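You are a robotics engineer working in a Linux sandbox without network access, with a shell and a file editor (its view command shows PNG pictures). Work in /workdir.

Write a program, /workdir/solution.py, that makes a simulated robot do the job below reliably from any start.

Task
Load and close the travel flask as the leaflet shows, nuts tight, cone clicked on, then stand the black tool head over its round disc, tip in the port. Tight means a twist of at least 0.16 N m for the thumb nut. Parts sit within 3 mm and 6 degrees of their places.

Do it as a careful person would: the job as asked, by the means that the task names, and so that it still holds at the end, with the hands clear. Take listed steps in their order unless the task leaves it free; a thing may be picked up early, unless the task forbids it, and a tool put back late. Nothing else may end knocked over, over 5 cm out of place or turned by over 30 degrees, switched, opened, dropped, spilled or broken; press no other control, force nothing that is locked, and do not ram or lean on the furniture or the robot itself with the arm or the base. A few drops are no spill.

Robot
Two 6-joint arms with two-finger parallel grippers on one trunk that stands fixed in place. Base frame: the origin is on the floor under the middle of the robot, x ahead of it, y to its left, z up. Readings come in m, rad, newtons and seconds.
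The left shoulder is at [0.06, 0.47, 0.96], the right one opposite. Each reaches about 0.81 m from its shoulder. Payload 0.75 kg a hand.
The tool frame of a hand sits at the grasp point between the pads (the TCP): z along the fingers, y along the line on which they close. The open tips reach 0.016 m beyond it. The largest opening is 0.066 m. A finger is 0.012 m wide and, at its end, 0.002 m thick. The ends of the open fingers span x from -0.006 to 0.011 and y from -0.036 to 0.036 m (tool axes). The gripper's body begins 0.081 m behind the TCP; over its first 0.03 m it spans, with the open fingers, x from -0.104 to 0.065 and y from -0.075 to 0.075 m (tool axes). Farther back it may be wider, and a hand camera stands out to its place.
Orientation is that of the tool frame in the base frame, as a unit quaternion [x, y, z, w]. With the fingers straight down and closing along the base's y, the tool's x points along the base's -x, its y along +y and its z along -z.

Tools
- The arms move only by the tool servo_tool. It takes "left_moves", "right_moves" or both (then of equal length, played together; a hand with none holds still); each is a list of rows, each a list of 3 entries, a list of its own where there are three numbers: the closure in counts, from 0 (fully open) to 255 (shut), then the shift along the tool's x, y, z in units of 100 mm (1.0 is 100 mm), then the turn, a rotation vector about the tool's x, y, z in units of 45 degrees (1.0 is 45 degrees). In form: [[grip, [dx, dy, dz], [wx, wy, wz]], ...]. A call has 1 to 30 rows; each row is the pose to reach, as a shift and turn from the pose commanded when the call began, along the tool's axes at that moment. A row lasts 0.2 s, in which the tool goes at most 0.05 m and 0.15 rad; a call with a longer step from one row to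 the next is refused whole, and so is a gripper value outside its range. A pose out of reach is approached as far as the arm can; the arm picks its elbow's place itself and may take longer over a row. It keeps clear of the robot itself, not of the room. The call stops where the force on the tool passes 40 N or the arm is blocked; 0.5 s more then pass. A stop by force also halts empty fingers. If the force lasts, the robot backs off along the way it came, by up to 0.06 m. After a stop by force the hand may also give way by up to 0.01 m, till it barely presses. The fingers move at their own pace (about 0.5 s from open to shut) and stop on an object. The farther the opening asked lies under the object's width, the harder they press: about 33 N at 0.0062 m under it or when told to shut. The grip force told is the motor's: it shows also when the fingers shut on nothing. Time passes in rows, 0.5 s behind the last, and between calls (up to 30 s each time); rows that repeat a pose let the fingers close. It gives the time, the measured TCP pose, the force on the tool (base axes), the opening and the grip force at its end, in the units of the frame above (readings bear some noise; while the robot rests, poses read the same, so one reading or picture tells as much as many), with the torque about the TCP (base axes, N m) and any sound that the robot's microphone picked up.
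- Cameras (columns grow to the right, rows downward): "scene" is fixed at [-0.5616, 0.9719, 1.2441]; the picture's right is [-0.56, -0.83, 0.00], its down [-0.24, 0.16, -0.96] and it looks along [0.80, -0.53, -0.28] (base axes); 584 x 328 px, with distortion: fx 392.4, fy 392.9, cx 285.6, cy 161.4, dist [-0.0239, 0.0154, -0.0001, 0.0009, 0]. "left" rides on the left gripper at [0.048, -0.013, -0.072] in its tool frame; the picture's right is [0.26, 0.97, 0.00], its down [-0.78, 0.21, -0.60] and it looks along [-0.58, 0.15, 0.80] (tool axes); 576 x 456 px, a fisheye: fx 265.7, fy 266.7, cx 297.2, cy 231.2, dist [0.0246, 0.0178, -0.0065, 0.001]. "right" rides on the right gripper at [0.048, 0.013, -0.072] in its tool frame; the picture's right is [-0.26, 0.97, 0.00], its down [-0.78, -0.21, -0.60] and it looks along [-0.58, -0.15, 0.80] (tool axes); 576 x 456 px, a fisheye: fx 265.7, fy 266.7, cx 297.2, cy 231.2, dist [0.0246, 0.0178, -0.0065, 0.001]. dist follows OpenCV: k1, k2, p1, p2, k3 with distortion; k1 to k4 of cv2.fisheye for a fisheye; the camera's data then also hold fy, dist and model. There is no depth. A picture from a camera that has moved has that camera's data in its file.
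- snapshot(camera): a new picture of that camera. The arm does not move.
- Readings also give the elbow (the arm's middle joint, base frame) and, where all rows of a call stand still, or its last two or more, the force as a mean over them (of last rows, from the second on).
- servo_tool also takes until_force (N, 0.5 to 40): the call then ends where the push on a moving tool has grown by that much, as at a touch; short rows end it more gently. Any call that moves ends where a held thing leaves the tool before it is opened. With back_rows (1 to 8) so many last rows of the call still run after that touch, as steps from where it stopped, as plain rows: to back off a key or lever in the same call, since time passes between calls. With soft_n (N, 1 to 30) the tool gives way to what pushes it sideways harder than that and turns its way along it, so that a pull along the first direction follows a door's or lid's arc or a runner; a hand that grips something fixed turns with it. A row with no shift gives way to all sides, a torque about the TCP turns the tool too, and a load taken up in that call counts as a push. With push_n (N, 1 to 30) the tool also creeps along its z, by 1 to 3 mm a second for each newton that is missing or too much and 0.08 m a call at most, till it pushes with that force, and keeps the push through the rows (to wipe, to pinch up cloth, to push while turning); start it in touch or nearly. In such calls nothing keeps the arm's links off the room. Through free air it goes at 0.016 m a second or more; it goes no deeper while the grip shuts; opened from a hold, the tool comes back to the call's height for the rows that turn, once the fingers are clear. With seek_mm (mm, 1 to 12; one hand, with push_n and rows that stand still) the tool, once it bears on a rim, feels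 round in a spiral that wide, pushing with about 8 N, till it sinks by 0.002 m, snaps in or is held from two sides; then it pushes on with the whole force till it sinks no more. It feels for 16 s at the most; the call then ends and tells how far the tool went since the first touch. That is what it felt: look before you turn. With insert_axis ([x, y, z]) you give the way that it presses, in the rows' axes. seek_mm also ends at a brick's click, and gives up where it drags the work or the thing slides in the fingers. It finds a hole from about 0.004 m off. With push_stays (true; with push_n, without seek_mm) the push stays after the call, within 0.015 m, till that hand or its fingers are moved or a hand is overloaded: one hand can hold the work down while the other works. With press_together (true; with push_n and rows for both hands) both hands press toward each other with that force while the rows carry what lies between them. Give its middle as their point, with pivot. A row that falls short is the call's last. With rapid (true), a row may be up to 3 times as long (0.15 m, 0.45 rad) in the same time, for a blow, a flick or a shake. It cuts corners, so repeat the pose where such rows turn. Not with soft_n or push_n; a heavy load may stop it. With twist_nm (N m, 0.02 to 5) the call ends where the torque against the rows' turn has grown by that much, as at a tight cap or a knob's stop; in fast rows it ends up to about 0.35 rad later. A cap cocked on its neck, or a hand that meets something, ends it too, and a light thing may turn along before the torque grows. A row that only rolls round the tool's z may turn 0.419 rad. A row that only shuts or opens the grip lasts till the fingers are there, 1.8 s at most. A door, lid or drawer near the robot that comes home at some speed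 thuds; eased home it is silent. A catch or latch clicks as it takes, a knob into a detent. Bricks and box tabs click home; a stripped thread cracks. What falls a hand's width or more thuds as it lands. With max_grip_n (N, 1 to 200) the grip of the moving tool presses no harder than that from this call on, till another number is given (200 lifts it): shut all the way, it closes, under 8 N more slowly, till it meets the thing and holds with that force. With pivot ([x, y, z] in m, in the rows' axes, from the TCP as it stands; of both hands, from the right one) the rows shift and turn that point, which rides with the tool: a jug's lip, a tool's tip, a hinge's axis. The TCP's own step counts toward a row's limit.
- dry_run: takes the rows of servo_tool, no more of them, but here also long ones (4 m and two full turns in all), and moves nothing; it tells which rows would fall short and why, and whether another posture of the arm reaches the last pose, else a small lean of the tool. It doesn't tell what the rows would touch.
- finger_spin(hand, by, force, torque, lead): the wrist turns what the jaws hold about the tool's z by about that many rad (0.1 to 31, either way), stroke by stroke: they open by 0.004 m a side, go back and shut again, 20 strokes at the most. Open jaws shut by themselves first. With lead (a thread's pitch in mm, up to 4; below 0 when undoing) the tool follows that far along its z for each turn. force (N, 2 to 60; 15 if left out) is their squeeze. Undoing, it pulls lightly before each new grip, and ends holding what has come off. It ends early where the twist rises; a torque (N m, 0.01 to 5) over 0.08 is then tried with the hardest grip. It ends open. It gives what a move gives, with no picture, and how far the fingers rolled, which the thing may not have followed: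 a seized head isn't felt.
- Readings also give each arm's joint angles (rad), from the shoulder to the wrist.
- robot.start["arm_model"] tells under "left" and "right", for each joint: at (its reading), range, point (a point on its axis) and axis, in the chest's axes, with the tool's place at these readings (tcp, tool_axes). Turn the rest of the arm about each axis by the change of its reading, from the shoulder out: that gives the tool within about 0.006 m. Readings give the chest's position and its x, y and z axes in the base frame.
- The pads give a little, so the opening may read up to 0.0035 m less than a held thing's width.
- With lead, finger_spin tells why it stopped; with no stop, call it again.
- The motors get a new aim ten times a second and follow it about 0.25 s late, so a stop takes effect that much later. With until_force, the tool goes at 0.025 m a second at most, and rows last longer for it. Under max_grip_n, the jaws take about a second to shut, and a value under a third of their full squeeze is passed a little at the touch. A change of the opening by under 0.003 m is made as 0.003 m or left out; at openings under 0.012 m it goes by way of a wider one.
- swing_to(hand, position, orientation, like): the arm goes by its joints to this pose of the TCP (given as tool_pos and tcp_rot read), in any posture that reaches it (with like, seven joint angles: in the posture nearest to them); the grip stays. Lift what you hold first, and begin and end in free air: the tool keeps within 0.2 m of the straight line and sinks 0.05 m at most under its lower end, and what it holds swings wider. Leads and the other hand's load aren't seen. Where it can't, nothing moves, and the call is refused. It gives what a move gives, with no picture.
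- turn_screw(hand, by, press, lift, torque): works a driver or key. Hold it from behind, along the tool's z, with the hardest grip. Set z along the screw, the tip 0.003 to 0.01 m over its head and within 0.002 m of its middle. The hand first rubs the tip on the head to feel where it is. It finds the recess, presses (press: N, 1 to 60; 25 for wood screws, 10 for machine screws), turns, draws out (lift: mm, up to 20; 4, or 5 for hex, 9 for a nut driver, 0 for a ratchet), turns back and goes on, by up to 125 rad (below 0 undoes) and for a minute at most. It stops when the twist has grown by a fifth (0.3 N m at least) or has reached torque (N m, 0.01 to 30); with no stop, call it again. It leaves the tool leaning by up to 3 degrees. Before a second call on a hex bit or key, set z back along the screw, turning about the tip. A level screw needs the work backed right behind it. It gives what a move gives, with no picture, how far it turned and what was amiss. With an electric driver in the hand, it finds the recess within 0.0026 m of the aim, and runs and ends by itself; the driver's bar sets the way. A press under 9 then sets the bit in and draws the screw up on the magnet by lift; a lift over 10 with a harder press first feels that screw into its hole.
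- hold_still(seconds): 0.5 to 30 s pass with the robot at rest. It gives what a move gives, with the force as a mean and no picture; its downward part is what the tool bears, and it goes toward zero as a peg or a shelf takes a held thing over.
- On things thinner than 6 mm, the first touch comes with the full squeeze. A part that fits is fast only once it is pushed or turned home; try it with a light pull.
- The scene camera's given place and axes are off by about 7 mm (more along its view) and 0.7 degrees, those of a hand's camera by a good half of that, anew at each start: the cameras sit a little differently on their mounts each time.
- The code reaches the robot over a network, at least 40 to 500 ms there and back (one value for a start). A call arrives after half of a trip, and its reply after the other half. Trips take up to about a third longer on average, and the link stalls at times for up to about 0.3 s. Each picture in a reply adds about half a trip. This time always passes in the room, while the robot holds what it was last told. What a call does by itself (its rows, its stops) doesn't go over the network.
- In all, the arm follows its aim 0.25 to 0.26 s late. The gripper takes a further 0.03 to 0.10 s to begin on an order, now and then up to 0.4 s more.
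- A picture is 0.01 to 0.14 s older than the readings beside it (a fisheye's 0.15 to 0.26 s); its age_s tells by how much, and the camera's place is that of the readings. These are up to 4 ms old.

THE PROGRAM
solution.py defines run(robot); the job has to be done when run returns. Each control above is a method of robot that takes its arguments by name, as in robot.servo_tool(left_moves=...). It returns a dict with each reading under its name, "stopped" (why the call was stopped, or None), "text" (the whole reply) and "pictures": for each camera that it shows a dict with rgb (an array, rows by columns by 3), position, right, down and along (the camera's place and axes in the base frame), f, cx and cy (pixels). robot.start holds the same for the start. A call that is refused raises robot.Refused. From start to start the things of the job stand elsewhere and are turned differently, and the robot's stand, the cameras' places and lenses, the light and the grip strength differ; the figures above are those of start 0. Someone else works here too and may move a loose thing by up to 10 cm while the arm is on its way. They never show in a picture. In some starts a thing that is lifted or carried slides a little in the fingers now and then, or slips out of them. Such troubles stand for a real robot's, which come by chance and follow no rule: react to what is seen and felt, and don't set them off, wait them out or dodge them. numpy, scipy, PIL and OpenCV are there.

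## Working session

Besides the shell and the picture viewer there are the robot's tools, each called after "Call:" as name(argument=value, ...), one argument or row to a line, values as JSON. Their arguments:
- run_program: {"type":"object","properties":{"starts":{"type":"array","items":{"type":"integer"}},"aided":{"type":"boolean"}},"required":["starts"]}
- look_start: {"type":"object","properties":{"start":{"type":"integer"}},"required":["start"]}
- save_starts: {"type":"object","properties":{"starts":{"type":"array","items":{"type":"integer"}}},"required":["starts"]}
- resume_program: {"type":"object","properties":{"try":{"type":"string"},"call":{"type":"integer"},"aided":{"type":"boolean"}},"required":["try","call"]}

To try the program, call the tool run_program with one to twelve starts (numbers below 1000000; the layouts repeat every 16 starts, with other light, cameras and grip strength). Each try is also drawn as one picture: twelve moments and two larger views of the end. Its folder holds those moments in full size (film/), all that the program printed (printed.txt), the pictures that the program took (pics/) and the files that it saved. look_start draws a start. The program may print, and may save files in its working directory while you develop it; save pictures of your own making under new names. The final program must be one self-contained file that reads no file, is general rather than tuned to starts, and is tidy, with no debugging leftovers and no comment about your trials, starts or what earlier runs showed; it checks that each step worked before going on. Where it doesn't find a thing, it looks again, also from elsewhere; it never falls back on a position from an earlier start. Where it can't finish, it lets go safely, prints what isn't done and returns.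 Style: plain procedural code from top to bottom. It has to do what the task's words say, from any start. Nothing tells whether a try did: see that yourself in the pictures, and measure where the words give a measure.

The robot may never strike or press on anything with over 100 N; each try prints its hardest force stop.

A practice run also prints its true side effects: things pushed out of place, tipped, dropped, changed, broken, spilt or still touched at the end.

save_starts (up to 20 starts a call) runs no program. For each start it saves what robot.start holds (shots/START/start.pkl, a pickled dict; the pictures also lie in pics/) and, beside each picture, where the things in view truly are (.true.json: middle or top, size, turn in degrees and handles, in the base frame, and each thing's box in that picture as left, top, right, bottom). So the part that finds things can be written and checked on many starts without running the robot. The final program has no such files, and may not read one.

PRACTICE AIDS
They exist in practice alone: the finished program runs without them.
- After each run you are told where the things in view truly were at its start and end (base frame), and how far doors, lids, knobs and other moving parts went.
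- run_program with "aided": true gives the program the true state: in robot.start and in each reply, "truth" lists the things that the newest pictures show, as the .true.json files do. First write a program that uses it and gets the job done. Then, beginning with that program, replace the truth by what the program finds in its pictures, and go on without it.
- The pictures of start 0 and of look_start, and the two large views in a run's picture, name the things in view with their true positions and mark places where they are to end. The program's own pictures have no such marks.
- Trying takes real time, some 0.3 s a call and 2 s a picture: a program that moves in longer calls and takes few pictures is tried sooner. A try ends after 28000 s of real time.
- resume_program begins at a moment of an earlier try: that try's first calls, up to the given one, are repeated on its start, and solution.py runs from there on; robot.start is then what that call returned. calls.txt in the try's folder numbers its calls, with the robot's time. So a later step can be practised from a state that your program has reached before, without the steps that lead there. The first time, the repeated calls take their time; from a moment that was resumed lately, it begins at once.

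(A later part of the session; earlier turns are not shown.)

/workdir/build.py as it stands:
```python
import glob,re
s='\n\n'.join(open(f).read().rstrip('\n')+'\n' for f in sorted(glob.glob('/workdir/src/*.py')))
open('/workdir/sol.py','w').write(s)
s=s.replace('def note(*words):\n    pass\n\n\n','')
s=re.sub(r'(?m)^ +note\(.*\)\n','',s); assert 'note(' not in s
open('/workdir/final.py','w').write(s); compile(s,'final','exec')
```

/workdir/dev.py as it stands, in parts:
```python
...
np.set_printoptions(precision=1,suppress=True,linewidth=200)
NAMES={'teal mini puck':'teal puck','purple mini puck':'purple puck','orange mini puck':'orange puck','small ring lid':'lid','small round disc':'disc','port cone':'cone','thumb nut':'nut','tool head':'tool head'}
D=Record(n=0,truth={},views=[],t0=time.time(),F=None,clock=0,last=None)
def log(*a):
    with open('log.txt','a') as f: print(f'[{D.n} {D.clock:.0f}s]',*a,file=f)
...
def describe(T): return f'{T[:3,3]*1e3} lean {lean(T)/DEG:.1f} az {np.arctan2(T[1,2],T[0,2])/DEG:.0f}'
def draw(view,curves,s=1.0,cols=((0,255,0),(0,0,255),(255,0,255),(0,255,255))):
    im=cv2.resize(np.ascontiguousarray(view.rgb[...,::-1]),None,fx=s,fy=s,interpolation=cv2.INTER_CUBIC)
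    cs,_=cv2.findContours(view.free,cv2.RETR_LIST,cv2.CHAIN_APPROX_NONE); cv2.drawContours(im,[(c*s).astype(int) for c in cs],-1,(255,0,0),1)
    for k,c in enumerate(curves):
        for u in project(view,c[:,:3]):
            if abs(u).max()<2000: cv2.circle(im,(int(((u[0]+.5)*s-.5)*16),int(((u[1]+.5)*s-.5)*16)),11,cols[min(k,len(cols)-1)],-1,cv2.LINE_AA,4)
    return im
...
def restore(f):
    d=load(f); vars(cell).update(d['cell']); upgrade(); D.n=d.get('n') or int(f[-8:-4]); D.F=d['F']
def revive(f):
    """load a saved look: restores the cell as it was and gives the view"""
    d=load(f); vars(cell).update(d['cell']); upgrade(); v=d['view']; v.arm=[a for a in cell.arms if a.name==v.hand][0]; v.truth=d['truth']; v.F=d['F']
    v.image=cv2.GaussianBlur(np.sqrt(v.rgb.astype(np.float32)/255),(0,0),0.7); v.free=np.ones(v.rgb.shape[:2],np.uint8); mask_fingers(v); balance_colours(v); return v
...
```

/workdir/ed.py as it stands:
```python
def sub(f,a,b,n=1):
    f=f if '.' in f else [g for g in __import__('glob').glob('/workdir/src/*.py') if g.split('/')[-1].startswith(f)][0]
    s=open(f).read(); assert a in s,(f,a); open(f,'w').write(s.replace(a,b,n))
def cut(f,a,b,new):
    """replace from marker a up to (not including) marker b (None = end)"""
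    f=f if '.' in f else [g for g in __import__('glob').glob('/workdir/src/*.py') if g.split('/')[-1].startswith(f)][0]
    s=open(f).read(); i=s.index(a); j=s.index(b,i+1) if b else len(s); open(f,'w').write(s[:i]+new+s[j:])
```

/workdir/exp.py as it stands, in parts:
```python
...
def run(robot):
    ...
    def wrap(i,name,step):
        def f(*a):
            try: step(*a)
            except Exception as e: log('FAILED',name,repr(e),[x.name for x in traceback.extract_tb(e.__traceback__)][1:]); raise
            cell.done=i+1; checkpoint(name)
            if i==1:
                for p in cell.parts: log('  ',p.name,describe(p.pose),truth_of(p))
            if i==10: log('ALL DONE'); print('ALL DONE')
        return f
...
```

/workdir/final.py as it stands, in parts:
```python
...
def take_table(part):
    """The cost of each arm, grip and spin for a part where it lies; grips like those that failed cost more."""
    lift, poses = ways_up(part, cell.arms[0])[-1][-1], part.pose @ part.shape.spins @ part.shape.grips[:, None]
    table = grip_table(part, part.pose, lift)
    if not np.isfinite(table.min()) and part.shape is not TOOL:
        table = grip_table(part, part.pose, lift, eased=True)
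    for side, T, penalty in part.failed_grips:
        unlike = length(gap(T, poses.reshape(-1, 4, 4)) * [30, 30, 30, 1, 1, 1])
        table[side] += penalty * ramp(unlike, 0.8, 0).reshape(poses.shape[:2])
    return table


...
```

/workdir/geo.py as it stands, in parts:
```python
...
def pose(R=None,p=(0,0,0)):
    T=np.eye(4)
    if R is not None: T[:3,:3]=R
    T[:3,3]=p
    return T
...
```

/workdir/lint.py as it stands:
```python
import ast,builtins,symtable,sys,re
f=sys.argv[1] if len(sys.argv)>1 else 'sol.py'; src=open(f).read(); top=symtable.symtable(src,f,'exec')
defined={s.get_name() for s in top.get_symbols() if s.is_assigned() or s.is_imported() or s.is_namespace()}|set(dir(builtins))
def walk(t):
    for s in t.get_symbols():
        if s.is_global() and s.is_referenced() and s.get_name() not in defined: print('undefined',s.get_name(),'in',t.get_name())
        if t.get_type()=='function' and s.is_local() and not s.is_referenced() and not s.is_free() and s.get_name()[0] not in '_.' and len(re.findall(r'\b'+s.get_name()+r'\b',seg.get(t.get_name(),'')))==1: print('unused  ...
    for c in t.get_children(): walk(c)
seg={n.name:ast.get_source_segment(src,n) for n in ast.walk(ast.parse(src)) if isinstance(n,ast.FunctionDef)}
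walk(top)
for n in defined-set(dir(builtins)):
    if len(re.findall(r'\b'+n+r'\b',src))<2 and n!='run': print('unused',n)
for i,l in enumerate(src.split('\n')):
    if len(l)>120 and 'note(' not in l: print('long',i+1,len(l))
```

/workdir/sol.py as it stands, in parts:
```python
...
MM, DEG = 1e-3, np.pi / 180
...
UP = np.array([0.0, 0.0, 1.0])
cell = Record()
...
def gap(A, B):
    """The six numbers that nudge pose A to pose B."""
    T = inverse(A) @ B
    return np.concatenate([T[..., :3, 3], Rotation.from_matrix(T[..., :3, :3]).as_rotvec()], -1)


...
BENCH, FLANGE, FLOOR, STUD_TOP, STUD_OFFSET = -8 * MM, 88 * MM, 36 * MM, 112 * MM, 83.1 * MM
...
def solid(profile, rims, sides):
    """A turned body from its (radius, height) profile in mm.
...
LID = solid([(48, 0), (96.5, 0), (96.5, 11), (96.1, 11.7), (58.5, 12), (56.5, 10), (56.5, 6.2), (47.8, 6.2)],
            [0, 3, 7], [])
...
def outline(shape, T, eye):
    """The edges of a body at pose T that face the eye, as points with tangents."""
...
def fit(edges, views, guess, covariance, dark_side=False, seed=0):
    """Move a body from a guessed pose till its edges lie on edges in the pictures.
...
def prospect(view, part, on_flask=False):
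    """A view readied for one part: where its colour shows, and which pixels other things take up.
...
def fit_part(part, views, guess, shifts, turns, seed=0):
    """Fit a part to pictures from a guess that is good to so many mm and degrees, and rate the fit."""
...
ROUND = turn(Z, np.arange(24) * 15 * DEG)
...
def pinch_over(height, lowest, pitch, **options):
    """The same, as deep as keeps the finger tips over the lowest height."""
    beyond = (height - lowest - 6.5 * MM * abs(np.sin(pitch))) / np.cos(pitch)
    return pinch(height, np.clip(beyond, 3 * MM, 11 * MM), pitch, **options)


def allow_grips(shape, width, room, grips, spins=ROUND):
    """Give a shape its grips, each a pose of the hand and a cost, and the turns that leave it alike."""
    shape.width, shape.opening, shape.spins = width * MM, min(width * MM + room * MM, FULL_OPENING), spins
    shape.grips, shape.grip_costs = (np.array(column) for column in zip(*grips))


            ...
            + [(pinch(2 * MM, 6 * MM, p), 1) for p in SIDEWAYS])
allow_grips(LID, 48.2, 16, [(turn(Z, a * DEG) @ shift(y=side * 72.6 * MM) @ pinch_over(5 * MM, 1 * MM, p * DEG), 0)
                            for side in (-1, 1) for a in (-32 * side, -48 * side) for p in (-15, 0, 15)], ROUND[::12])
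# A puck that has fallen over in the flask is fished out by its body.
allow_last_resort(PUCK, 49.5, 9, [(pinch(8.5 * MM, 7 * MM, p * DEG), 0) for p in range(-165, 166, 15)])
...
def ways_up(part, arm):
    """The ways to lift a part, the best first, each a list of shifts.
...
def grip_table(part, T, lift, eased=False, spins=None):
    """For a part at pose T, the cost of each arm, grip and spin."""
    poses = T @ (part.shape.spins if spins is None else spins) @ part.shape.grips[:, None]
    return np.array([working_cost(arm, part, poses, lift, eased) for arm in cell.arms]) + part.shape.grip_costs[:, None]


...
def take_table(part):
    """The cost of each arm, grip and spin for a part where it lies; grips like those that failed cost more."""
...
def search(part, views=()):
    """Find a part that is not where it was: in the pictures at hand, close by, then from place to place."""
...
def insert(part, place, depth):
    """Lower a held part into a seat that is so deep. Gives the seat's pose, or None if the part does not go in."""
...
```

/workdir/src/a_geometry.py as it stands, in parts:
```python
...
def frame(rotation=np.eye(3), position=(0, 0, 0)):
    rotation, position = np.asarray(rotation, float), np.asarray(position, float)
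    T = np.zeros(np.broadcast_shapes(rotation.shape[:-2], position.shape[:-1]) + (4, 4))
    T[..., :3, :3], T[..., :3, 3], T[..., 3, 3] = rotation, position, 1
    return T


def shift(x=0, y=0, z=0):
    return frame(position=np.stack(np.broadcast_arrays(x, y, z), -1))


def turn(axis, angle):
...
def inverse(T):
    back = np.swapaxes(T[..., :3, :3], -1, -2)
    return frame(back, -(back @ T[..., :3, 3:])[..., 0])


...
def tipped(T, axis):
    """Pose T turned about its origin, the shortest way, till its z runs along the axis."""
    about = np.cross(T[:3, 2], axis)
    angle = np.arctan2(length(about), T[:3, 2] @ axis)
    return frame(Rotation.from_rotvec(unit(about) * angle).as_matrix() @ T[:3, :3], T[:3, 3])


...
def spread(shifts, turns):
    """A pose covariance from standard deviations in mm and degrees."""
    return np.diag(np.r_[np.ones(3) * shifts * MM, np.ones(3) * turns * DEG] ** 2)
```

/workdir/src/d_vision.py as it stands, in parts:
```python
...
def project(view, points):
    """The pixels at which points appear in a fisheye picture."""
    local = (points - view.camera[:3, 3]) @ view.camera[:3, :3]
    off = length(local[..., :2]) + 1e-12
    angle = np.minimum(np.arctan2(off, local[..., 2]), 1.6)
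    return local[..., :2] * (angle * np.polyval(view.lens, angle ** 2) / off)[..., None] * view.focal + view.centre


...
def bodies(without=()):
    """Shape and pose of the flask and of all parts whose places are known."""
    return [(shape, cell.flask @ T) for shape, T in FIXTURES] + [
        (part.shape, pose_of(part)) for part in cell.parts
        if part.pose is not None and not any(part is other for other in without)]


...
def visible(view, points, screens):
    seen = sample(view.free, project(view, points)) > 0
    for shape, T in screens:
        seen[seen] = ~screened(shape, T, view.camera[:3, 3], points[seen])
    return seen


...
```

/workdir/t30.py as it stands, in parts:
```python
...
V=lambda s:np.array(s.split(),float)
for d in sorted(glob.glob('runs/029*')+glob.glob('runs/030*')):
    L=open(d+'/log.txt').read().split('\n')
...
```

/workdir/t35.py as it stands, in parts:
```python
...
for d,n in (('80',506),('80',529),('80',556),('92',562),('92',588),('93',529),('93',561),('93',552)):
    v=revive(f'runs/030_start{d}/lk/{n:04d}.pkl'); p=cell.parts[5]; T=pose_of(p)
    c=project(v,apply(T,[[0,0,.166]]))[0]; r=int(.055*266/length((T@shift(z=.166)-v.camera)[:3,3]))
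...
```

View /workdir/v/a.jpg

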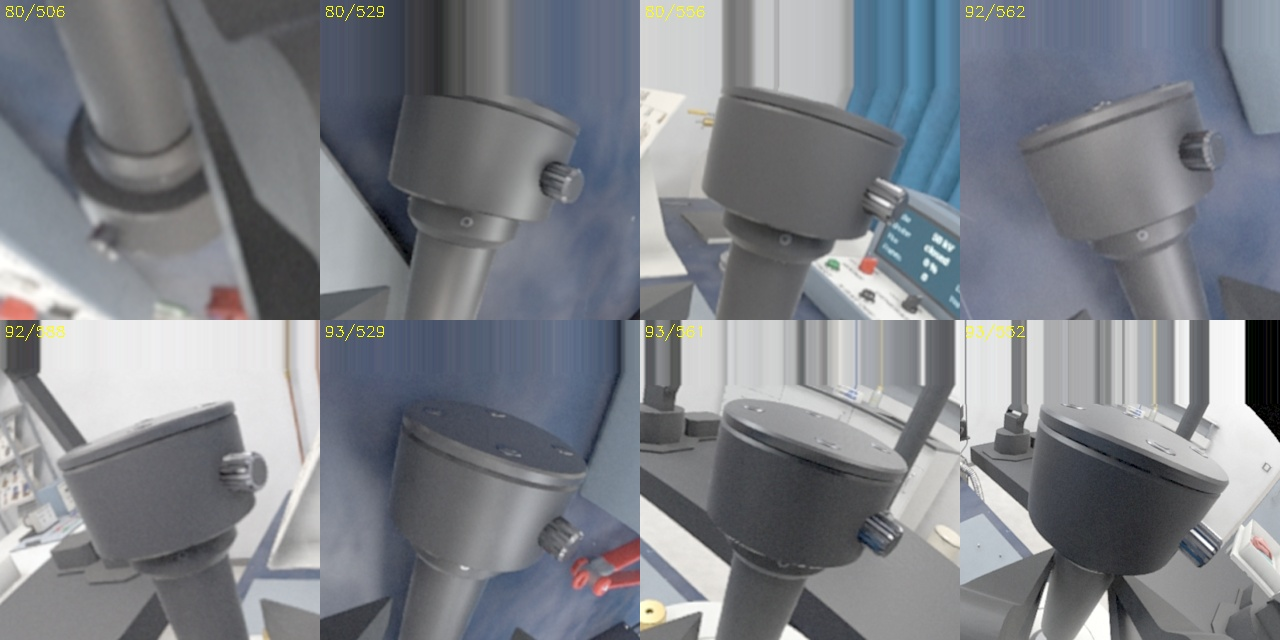

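```bash
cd /workdir && export OMP_NUM_THREADS=1 && cat > t36.py <<'EOF'
from dev import *
import glob,re,sys
sol.note=lambda *a:None
for d in sorted(glob.glob('runs/030*'))+sorted(glob.glob('runs/032_start2*')):
    L=open(d+'/log.txt').read(); n=int(re.search(r'checkpoint (\d+) find the parts',L).group(1))
    restore(f'{d}/ck/{n}.pkl'); p=cell.parts[0]
    P=p.pose@LID.spins@LID.grips[:,None]
    take=grip_table(p,p.pose,ways_up(p,cell.arms[0])[-1][-1]); put=grip_table(p,cell.flask@shift(z=FLANGE),shift(z=40*MM))*2
    same=(take+put); anyw=take.min(-1)+put.min(-1)
    k=np.unravel_index(same.argmin(),same.shape)
    print(d[-5:],f'yaw {np.arctan2(p.pose[1,0],p.pose[0,0])/DEG:.0f} any {anyw.min():.2f} same {same.min():.2f}',k, f'take {take[k]:.2f} put {put[k]:.2f}')
EOF
python3 t36.py | sed 's/np.int64//g'
```

```text
art80 yaw 0 any inf same inf ((0), (0), (0)) take inf put 0.48
art81 yaw 0 any inf same inf ((0), (0), (0)) take inf put inf
art82 yaw 0 any inf same inf ((0), (0), (0)) take inf put inf
art84 yaw 0 any inf same inf ((0), (0), (0)) take inf put inf
art85 yaw 0 any inf same inf ((0), (0), (0)) take inf put 0.48
art87 yaw 0 any inf same inf ((0), (0), (0)) take inf put inf
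art88 yaw 0 any inf same inf ((0), (0), (0)) take inf put 0.47
art90 yaw 0 any inf same inf ((0), (0), (0)) take inf put inf
art92 yaw 0 any inf same inf ((0), (0), (0)) take inf put inf
art93 yaw 0 any 0.67 same 0.67 ((0), (7), (0)) take 0.67 put 0.00
art94 yaw 0 any inf same inf ((0), (0), (0)) take inf put 0.47
art95 yaw 3 any inf same inf ((0), (0), (0)) take inf put 0.47
20000 yaw 0 any inf same inf ((0), (0), (0)) take inf put 0.48
20002 yaw -0 any inf same inf ((0), (0), (0)) take inf put inf
20007 yaw 0 any 0.76 same 0.78 ((0), (4), (1)) take 0.71 put 0.07
20014 yaw -0 any inf same inf ((0), (0), (0)) take inf put 0.47
```

```bash
cd /workdir && export OMP_NUM_THREADS=1 && grep -h -E "cost lid|plan lid" runs/030*/log.txt | cut -c1-100 | head -8; cat > t36.py <<'EOF'
from dev import *
import glob,re,sys
sol.note=lambda *a:None
for d in sorted(glob.glob('runs/030*'))[:6]:
    L=open(d+'/log.txt').read(); n=int(re.search(r'checkpoint (\d+) find the parts',L).group(1))
    restore(f'{d}/ck/{n}.pkl'); p=cell.parts[0]
    take=take_table(p); put=grip_table(p,cell.flask@shift(z=FLANGE),shift(z=40*MM))*2
    print(d,describe(p.pose),[x[:3,3] for x in ways_up(p,cell.arms[0])[-1]]);print(take[0].T); print(put[0].T)
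EOF
python3 t36.py
```

```text
[152 314s] cost lid 0.75
[152 314s] plan lid 0 last True to [-0.  -0.1 88. ] 0 lean 0
[186 378s] cost lid 0.86
[186 378s] plan lid 0 last True to [ 0.3 -0.  88. ] 0 lean 0
[183 366s] cost lid 0.75
[183 366s] plan lid 0 last True to [ 0.1  0.  88. ] 0 lean 0
[167 361s] cost lid 0.76
[167 361s] plan lid 0 last True to [ 0.1  0.1 88. ] 0 lean 0
runs/030_start80 [  0.1 225.1  -0.4] lean 0.2 az -98 [array([0., 0., 0.]), array([0., 0., 0.])]
[[inf 0.9 1.1 inf 0.8 1.1 inf 0.7 1.  inf 0.8 1. ]
 [inf 0.8 1.3 inf 0.8 1.2 inf 1.5 1.8 inf 1.1 1.4]]
[[0.5 0.1 0.2 0.5 0.1 0.2 0.4 0.  0.1 0.4 0.  0.1]
 [0.6 0.1 0.2 0.5 0.1 0.2 1.5 1.  0.8 inf inf inf]]
runs/030_start81 [  0.1 224.9  -0.3] lean 0.1 az -3 [array([0., 0., 0.]), array([0., 0., 0.])]
[[inf 0.8 1.  inf 0.8 1.  inf 0.8 1.  inf 0.8 1. ]
 [inf 0.8 1.2 inf 0.8 1.  inf 3.5 1.9 inf 3.5 1.7]]
[[inf inf inf inf inf inf 0.4 0.  inf 0.4 0.  inf]
 [0.5 0.1 0.2 0.5 0.1 0.2 inf 0.4 0.3 inf 1.3 1.2]]
runs/030_start82 [  0.2 225.1  -0.4] lean 0.2 az -47 [array([0., 0., 0.]), array([0., 0., 0.])]
[[inf 0.9 1.2 inf 0.9 1.2 inf 0.8 1.  inf 0.8 1. ]
 [inf 0.8 1.  inf 0.8 1.  inf inf inf inf 1.2 1.2]]
[[inf inf inf inf inf inf 0.4 inf inf 0.6 inf inf]
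 [0.5 0.1 0.2 0.5 0.1 0.2 inf inf 1.1 inf inf inf]]
runs/030_start84 [  0.1 225.1  -0.4] lean 0.1 az -108 [array([0., 0., 0.]), array([0., 0., 0.])]
[[inf 0.8 1.  inf 0.8 1.  inf 0.8 1.  inf 0.8 1. ]
 [inf 0.8 1.2 inf 0.8 1.1 inf inf 1.9 inf 1.1 1.3]]
[[inf inf inf inf inf inf 0.4 0.  inf 0.4 0.  inf]
 [0.5 0.1 0.2 0.5 0.1 0.2 inf 1.  0.9 inf inf inf]]
runs/030_start85 [ -0.1 225.1  -0.5] lean 0.1 az -90 [array([0., 0., 0.]), array([0., 0., 0.])]
[[inf 0.8 1.1 inf 0.8 1.1 inf 0.8 1.  inf 0.8 1. ]
 [inf 0.9 1.2 inf 0.8 1.1 inf 1.5 1.7 inf 1.  1.3]]
[[0.5 0.  0.2 0.5 0.1 0.2 0.4 0.  0.1 0.4 0.  0.1]
 [0.6 0.1 0.2 0.5 0.1 0.2 1.6 1.1 0.9 inf inf inf]]
runs/030_start87 [  0.  225.3  -0.3] lean 0.1 az -179 [array([0., 0., 0.]), array([0., 0., 0.])]
[[inf 0.7 0.9 inf 0.7 1.  inf 0.7 0.9 inf 0.7 0.9]
 [inf 0.8 1.1 inf 0.8 1.  inf inf inf inf 1.3 1.3]]
[[inf inf inf inf inf inf 0.4 0.2 inf 0.4 inf inf]
 [0.5 0.1 0.2 0.5 0.1 0.2 inf inf 0.8 inf inf inf]]
```

```bash
cd /workdir && export OMP_NUM_THREADS=1 && cat > e9.py <<'EOF'
from ed import *
cut('f','allow_grips(LID','# A puck that','''allow_grips(LID, 48.2, 16, [(turn(Z, a * DEG) @ shift(y=72.6 * MM) @ pinch_over(5 * MM, 1 * MM, p * DEG), 0)
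                            for a in (-148, -132, -48, -32, 32, 48, 132, 148) for p in (-15, 0, 15)], ROUND[:1])
''')
EOF
python3 - <<'EOF'
import sys; sys.path.insert(0,'/workdir')
from dev import *
# the old grips with both spins, as azimuth of the grip point and direction of the hand's x
P=(LID.spins[:,None]@LID.grips[1::3]).reshape(-1,4,4)
for T in P: print(round(np.arctan2(T[1,3],T[0,3])/DEG),round(np.arctan2(T[1,0],T[0,0])/DEG))
EOF
```

```text
-56 -148
-40 -132
56 148
40 132
124 32
140 48
-124 -32
-140 -48
```

```bash
cd /workdir && export OMP_NUM_THREADS=1 && cat > e9.py <<'EOF'
from ed import *
cut('f','allow_grips(LID','# A puck that','''allow_grips(LID, 48.2, 16, [(turn(Z, a * side * DEG) @ shift(y=side * 72.6 * MM) @ pinch_over(5 * MM, 1 * MM, p * DEG), 0)
                            for side in (-1, 1) for a in (-32, -48, 148, 132) for p in (-15, 0, 15)], ROUND[:1])
''')
EOF
python3 e9.py && python3 build.py && python3 lint.py final.py; cat > t36.py <<'EOF'
from dev import *
import glob,re,sys
sol.note=lambda *a:None
for d in sorted(glob.glob('runs/030*')):
    L=open(d+'/log.txt').read(); n=int(re.search(r'checkpoint (\d+) find the parts',L).group(1))
    restore(f'{d}/ck/{n}.pkl'); p=cell.parts[0]; o=[]
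    for yaw in (0,40,-40,85):
        p.pose=p.pose@turn(Z,yaw*DEG)
        take=take_table(p); put=grip_table(p,cell.flask@shift(z=FLANGE),shift(z=40*MM))*2
        o.append(f'{(take+put).min():.2f}'); p.pose=p.pose@turn(Z,-yaw*DEG)
    print(d,o)
EOF
python3 t36.py; awk 'length>120' final.py | head
```

```text
long 884 122
runs/030_start80 ['0.75', '0.87', '0.78', '0.92']
runs/030_start81 ['0.76', '0.79', '0.80', '0.78']
runs/030_start82 ['0.86', '0.83', '1.61', '0.84']
runs/030_start84 ['0.75', '0.88', '0.77', '0.89']
runs/030_start85 ['0.76', '0.88', '0.79', '0.91']
runs/030_start87 ['0.89', 'inf', 'inf', '0.83']
runs/030_start88 ['0.71', '0.85', '0.73', '0.85']
runs/030_start90 ['0.83', '0.78', 'inf', '0.80']
runs/030_start92 ['0.72', '0.80', '0.76', '0.81']
runs/030_start93 ['0.67', '0.78', '0.70', '0.80']
runs/030_start94 ['0.72', '0.88', '0.75', '0.89']
runs/030_start95 ['0.93', '0.96', '0.77', '1.02']
allow_grips(LID, 48.2, 16, [(turn(Z, a * side * DEG) @ shift(y=side * 72.6 * MM) @ pinch_over(5 * MM, 1 * MM, p * DEG), 0)
```

```bash
cd /workdir && export OMP_NUM_THREADS=1 && cat > e10.py <<'EOF'
from ed import *
cut('f','allow_grips(LID','# A puck that','''allow_grips(LID, 48.2, 16, [(turn(Z, a * side * DEG) @ shift(y=side * 72.6 * MM) @ pinch_over(5 * MM, MM, p * DEG), 0)
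                            for side in (-1, 1) for a in (-32, -48, 148, 132) for p in (-15, 0, 15)], ROUND[:1])
''')
sub('f','    table = grip_table(part, part.pose, lift)\n','    table = grip_table(part, part.pose, lift, eased=part.shape is LID)\n')
EOF
python3 e10.py && python3 build.py && python3 lint.py final.py; python3 t36.py; rm -rf src_033; cp -r src src_033; df -h /workdir | tail -1
```

```text
runs/030_start80 ['0.75', '0.87', '0.78', '0.92']
runs/030_start81 ['0.76', '0.79', '0.80', '0.78']
runs/030_start82 ['0.86', '0.83', '1.61', '0.84']
runs/030_start84 ['0.75', '0.88', '0.77', '0.89']
runs/030_start85 ['0.76', '0.88', '0.79', '0.91']
runs/030_start87 ['0.89', '0.86', '0.96', '0.83']
runs/030_start88 ['0.71', '0.85', '0.73', '0.85']
runs/030_start90 ['0.83', '0.78', '1.66', '0.78']
runs/030_start92 ['0.72', '0.80', '0.76', '0.81']
runs/030_start93 ['0.67', '0.78', '0.70', '0.80']
runs/030_start94 ['0.72', '0.88', '0.75', '0.89']
runs/030_start95 ['0.93', '0.96', '0.77', '1.02']
/dev/vda        252G  8.5G   73G  11% /
```

```bash
cd /workdir && export OMP_NUM_THREADS=1 && cat > t37.py <<'EOF'
from dev import *
import glob,re
sol.note=lambda *a:None
out=[]; ims=[]
for d in sorted(glob.glob('runs/030*')+glob.glob('runs/029*')):
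    L=open(d+'/log.txt').read()
    if 'ALL DONE' not in L: continue
    n=int(re.findall(r'\[(\d+) \d+s\] refit tool',L)[-1]); v=revive(f'{d}/lk/{n:04d}.pkl'); p=cell.parts[5]
    yaw=v.truth['tool head'][0]['yaw']; 
    f=fit_part(p,[prospect(v,p)],p.pose,1.5,(.5,.5,.1)); T=tipped(f.pose,UP); T[:3,:3]=np.eye(3); T=f.pose@inverse(frame(tipped(f.pose,UP)[:3,:3])); p.pose=T
    r=[]
    for rad in (4.5,5,5.5):
        K=solid([(0,0),(rad,0),(rad,9.4),(0,9.4)],[2],[1]); G=T@turn(Z,(yaw+180)*DEG)@shift(z=.166)@turn(Y,90*DEG)@shift(z=.0283)
        def edges(T,view):
            c=outline(K,T,view.camera[:3,3]); return c[visible(view,c[:,:3],bodies())]
        g=max((fit(edges,[v],G,spread((3,2,.5),.2),seed=s) for s in range(6)),key=lambda f:f.support); r.append(f'{gap(G,g.pose)[:3]*1e3} {g.support:.2f} {g.count}')
        if rad==5: c=edges(g.pose,v); G5=g.pose
    print(d[-2:],yaw,*r)
    im=draw(v,[c],4); u=project(v,G5[:3,3])*4; ims.append(cv2.getRectSubPix(im,(200,200),tuple(map(float,u))))
ims+=[ims[0]*0]*(-len(ims)%7)
cv2.imwrite('v/a.jpg',np.vstack([np.hstack(ims[k:k+7]) for k in range(0,len(ims),7)]))
EOF
python3 t37.py
```

```text
50 94.0 [-1.5 -0.7  0.1] 0.59 24 [-0.9 -0.4 -0.1] 0.68 24 [ 1.2  1.3 -0.1] 0.52 24
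64 96.0 [-0.5 -1.  -0.1] 0.65 24 [ 0.  -0.6 -0.1] 0.51 24 [ 0.1 -2.  -0.3] 0.50 24
65 168.0 [-0.9 -0.9 -0.2] 0.62 24 [-0.5 -2.5 -0.2] 0.73 24 [-0.6 -1.9 -0.6] 0.51 24
67 -103.0 [-0.6 -1.6 -0.2] 0.71 24 [-0.7 -1.1 -0.5] 0.63 24 [-0.5 -2.2 -0.5] 0.55 24
69 -130.0 [-1.3 -1.7 -0. ] 0.71 24 [-1.6 -1.4 -0.1] 0.76 24 [-11.2   1.3  -0.2] 0.56 24
70 -77.0 [ 0.4 -0.8 -0.2] 0.62 24 [-0.2 -1.  -0.2] 0.61 24 [-7.2 -0.3 -0.4] 0.56 24
71 64.0 [-0.7 -1.5 -0.3] 0.81 24 [-0.1 -1.3 -0.3] 0.63 24 [-1.1 -2.8 -0.4] 0.64 24
73 -90.0 [-0.6 -2.8 -0.5] 0.67 24 [-0.6 -2.4 -0.7] 0.55 24 [-1.4 -2.9 -0.6] 0.46 24
75 179.0 [-0.7  1.9 -0.2] 0.63 24 [-0.4  2.7 -0.2] 0.56 24 [-0.9  2.6 -0.3] 0.53 24
78 48.0 [-0.7  0.7  0. ] 0.66 24 [-1.1  1.   0.1] 0.62 24 [ 1.6 -0.3 -0.1] 0.56 24
79 40.0 [-2.   1.5  0.1] 0.61 24 [-1.5  1.3  0.1] 0.60 24 [-11.5   1.6  -0.2] 0.45 24
80 107.0 [-0.7 -2.3 -0.3] 0.72 24 [-0.1 -2.3 -0.4] 0.57 24 [0.6 2.4 0.2] 0.55 24
82 97.0 [ 0.9 -0.8 -0. ] 0.62 24 [-0.3 -0.8  0.1] 0.62 24 [-10.    2.8   0. ] 0.56 24
84 86.0 [-1.1 -1.2  0.1] 0.55 24 [-0.  -0.5 -0.2] 0.57 24 [1.6 0.8 0. ] 0.41 24
85 110.0 [-0.6 -2.2 -0.3] 0.62 24 [10.7 -0.8  0.4] 0.46 24 [ 1.8 -1.7 -0.3] 0.53 24
87 48.0 [-0.6 -0.9 -0.1] 0.59 24 [-1.1 -1.7 -0.1] 0.69 24 [-0.6 -1.3 -0.3] 0.54 24
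90 43.0 [-0.9 -1.4  0. ] 0.55 24 [-0.9 -0.8 -0. ] 0.66 24 [-9.8  3.   0. ] 0.39 24
92 164.0 [-0.5 -1.1 -0. ] 0.54 24 [-0.9 -2.  -0. ] 0.67 24 [-0.3 -1.7 -0.3] 0.57 24
93 -93.0 [-0.9 -2.3 -0.4] 0.64 24 [-0.8 -1.4 -0.6] 0.64 24 [-1.9 -2.2 -0.5] 0.64 24
94 48.0 [-0.7  0.5 -0.1] 0.59 24 [-1.2  0.4  0. ] 0.60 24 [ 1.7 -0.6 -0. ] 0.50 24
95 83.0 [-0.2 -2.8 -0.2] 0.61 24 [-0.9 -3.1 -0.2] 0.63 24 [-1.1 -2.5 -0.2] 0.51 24
```

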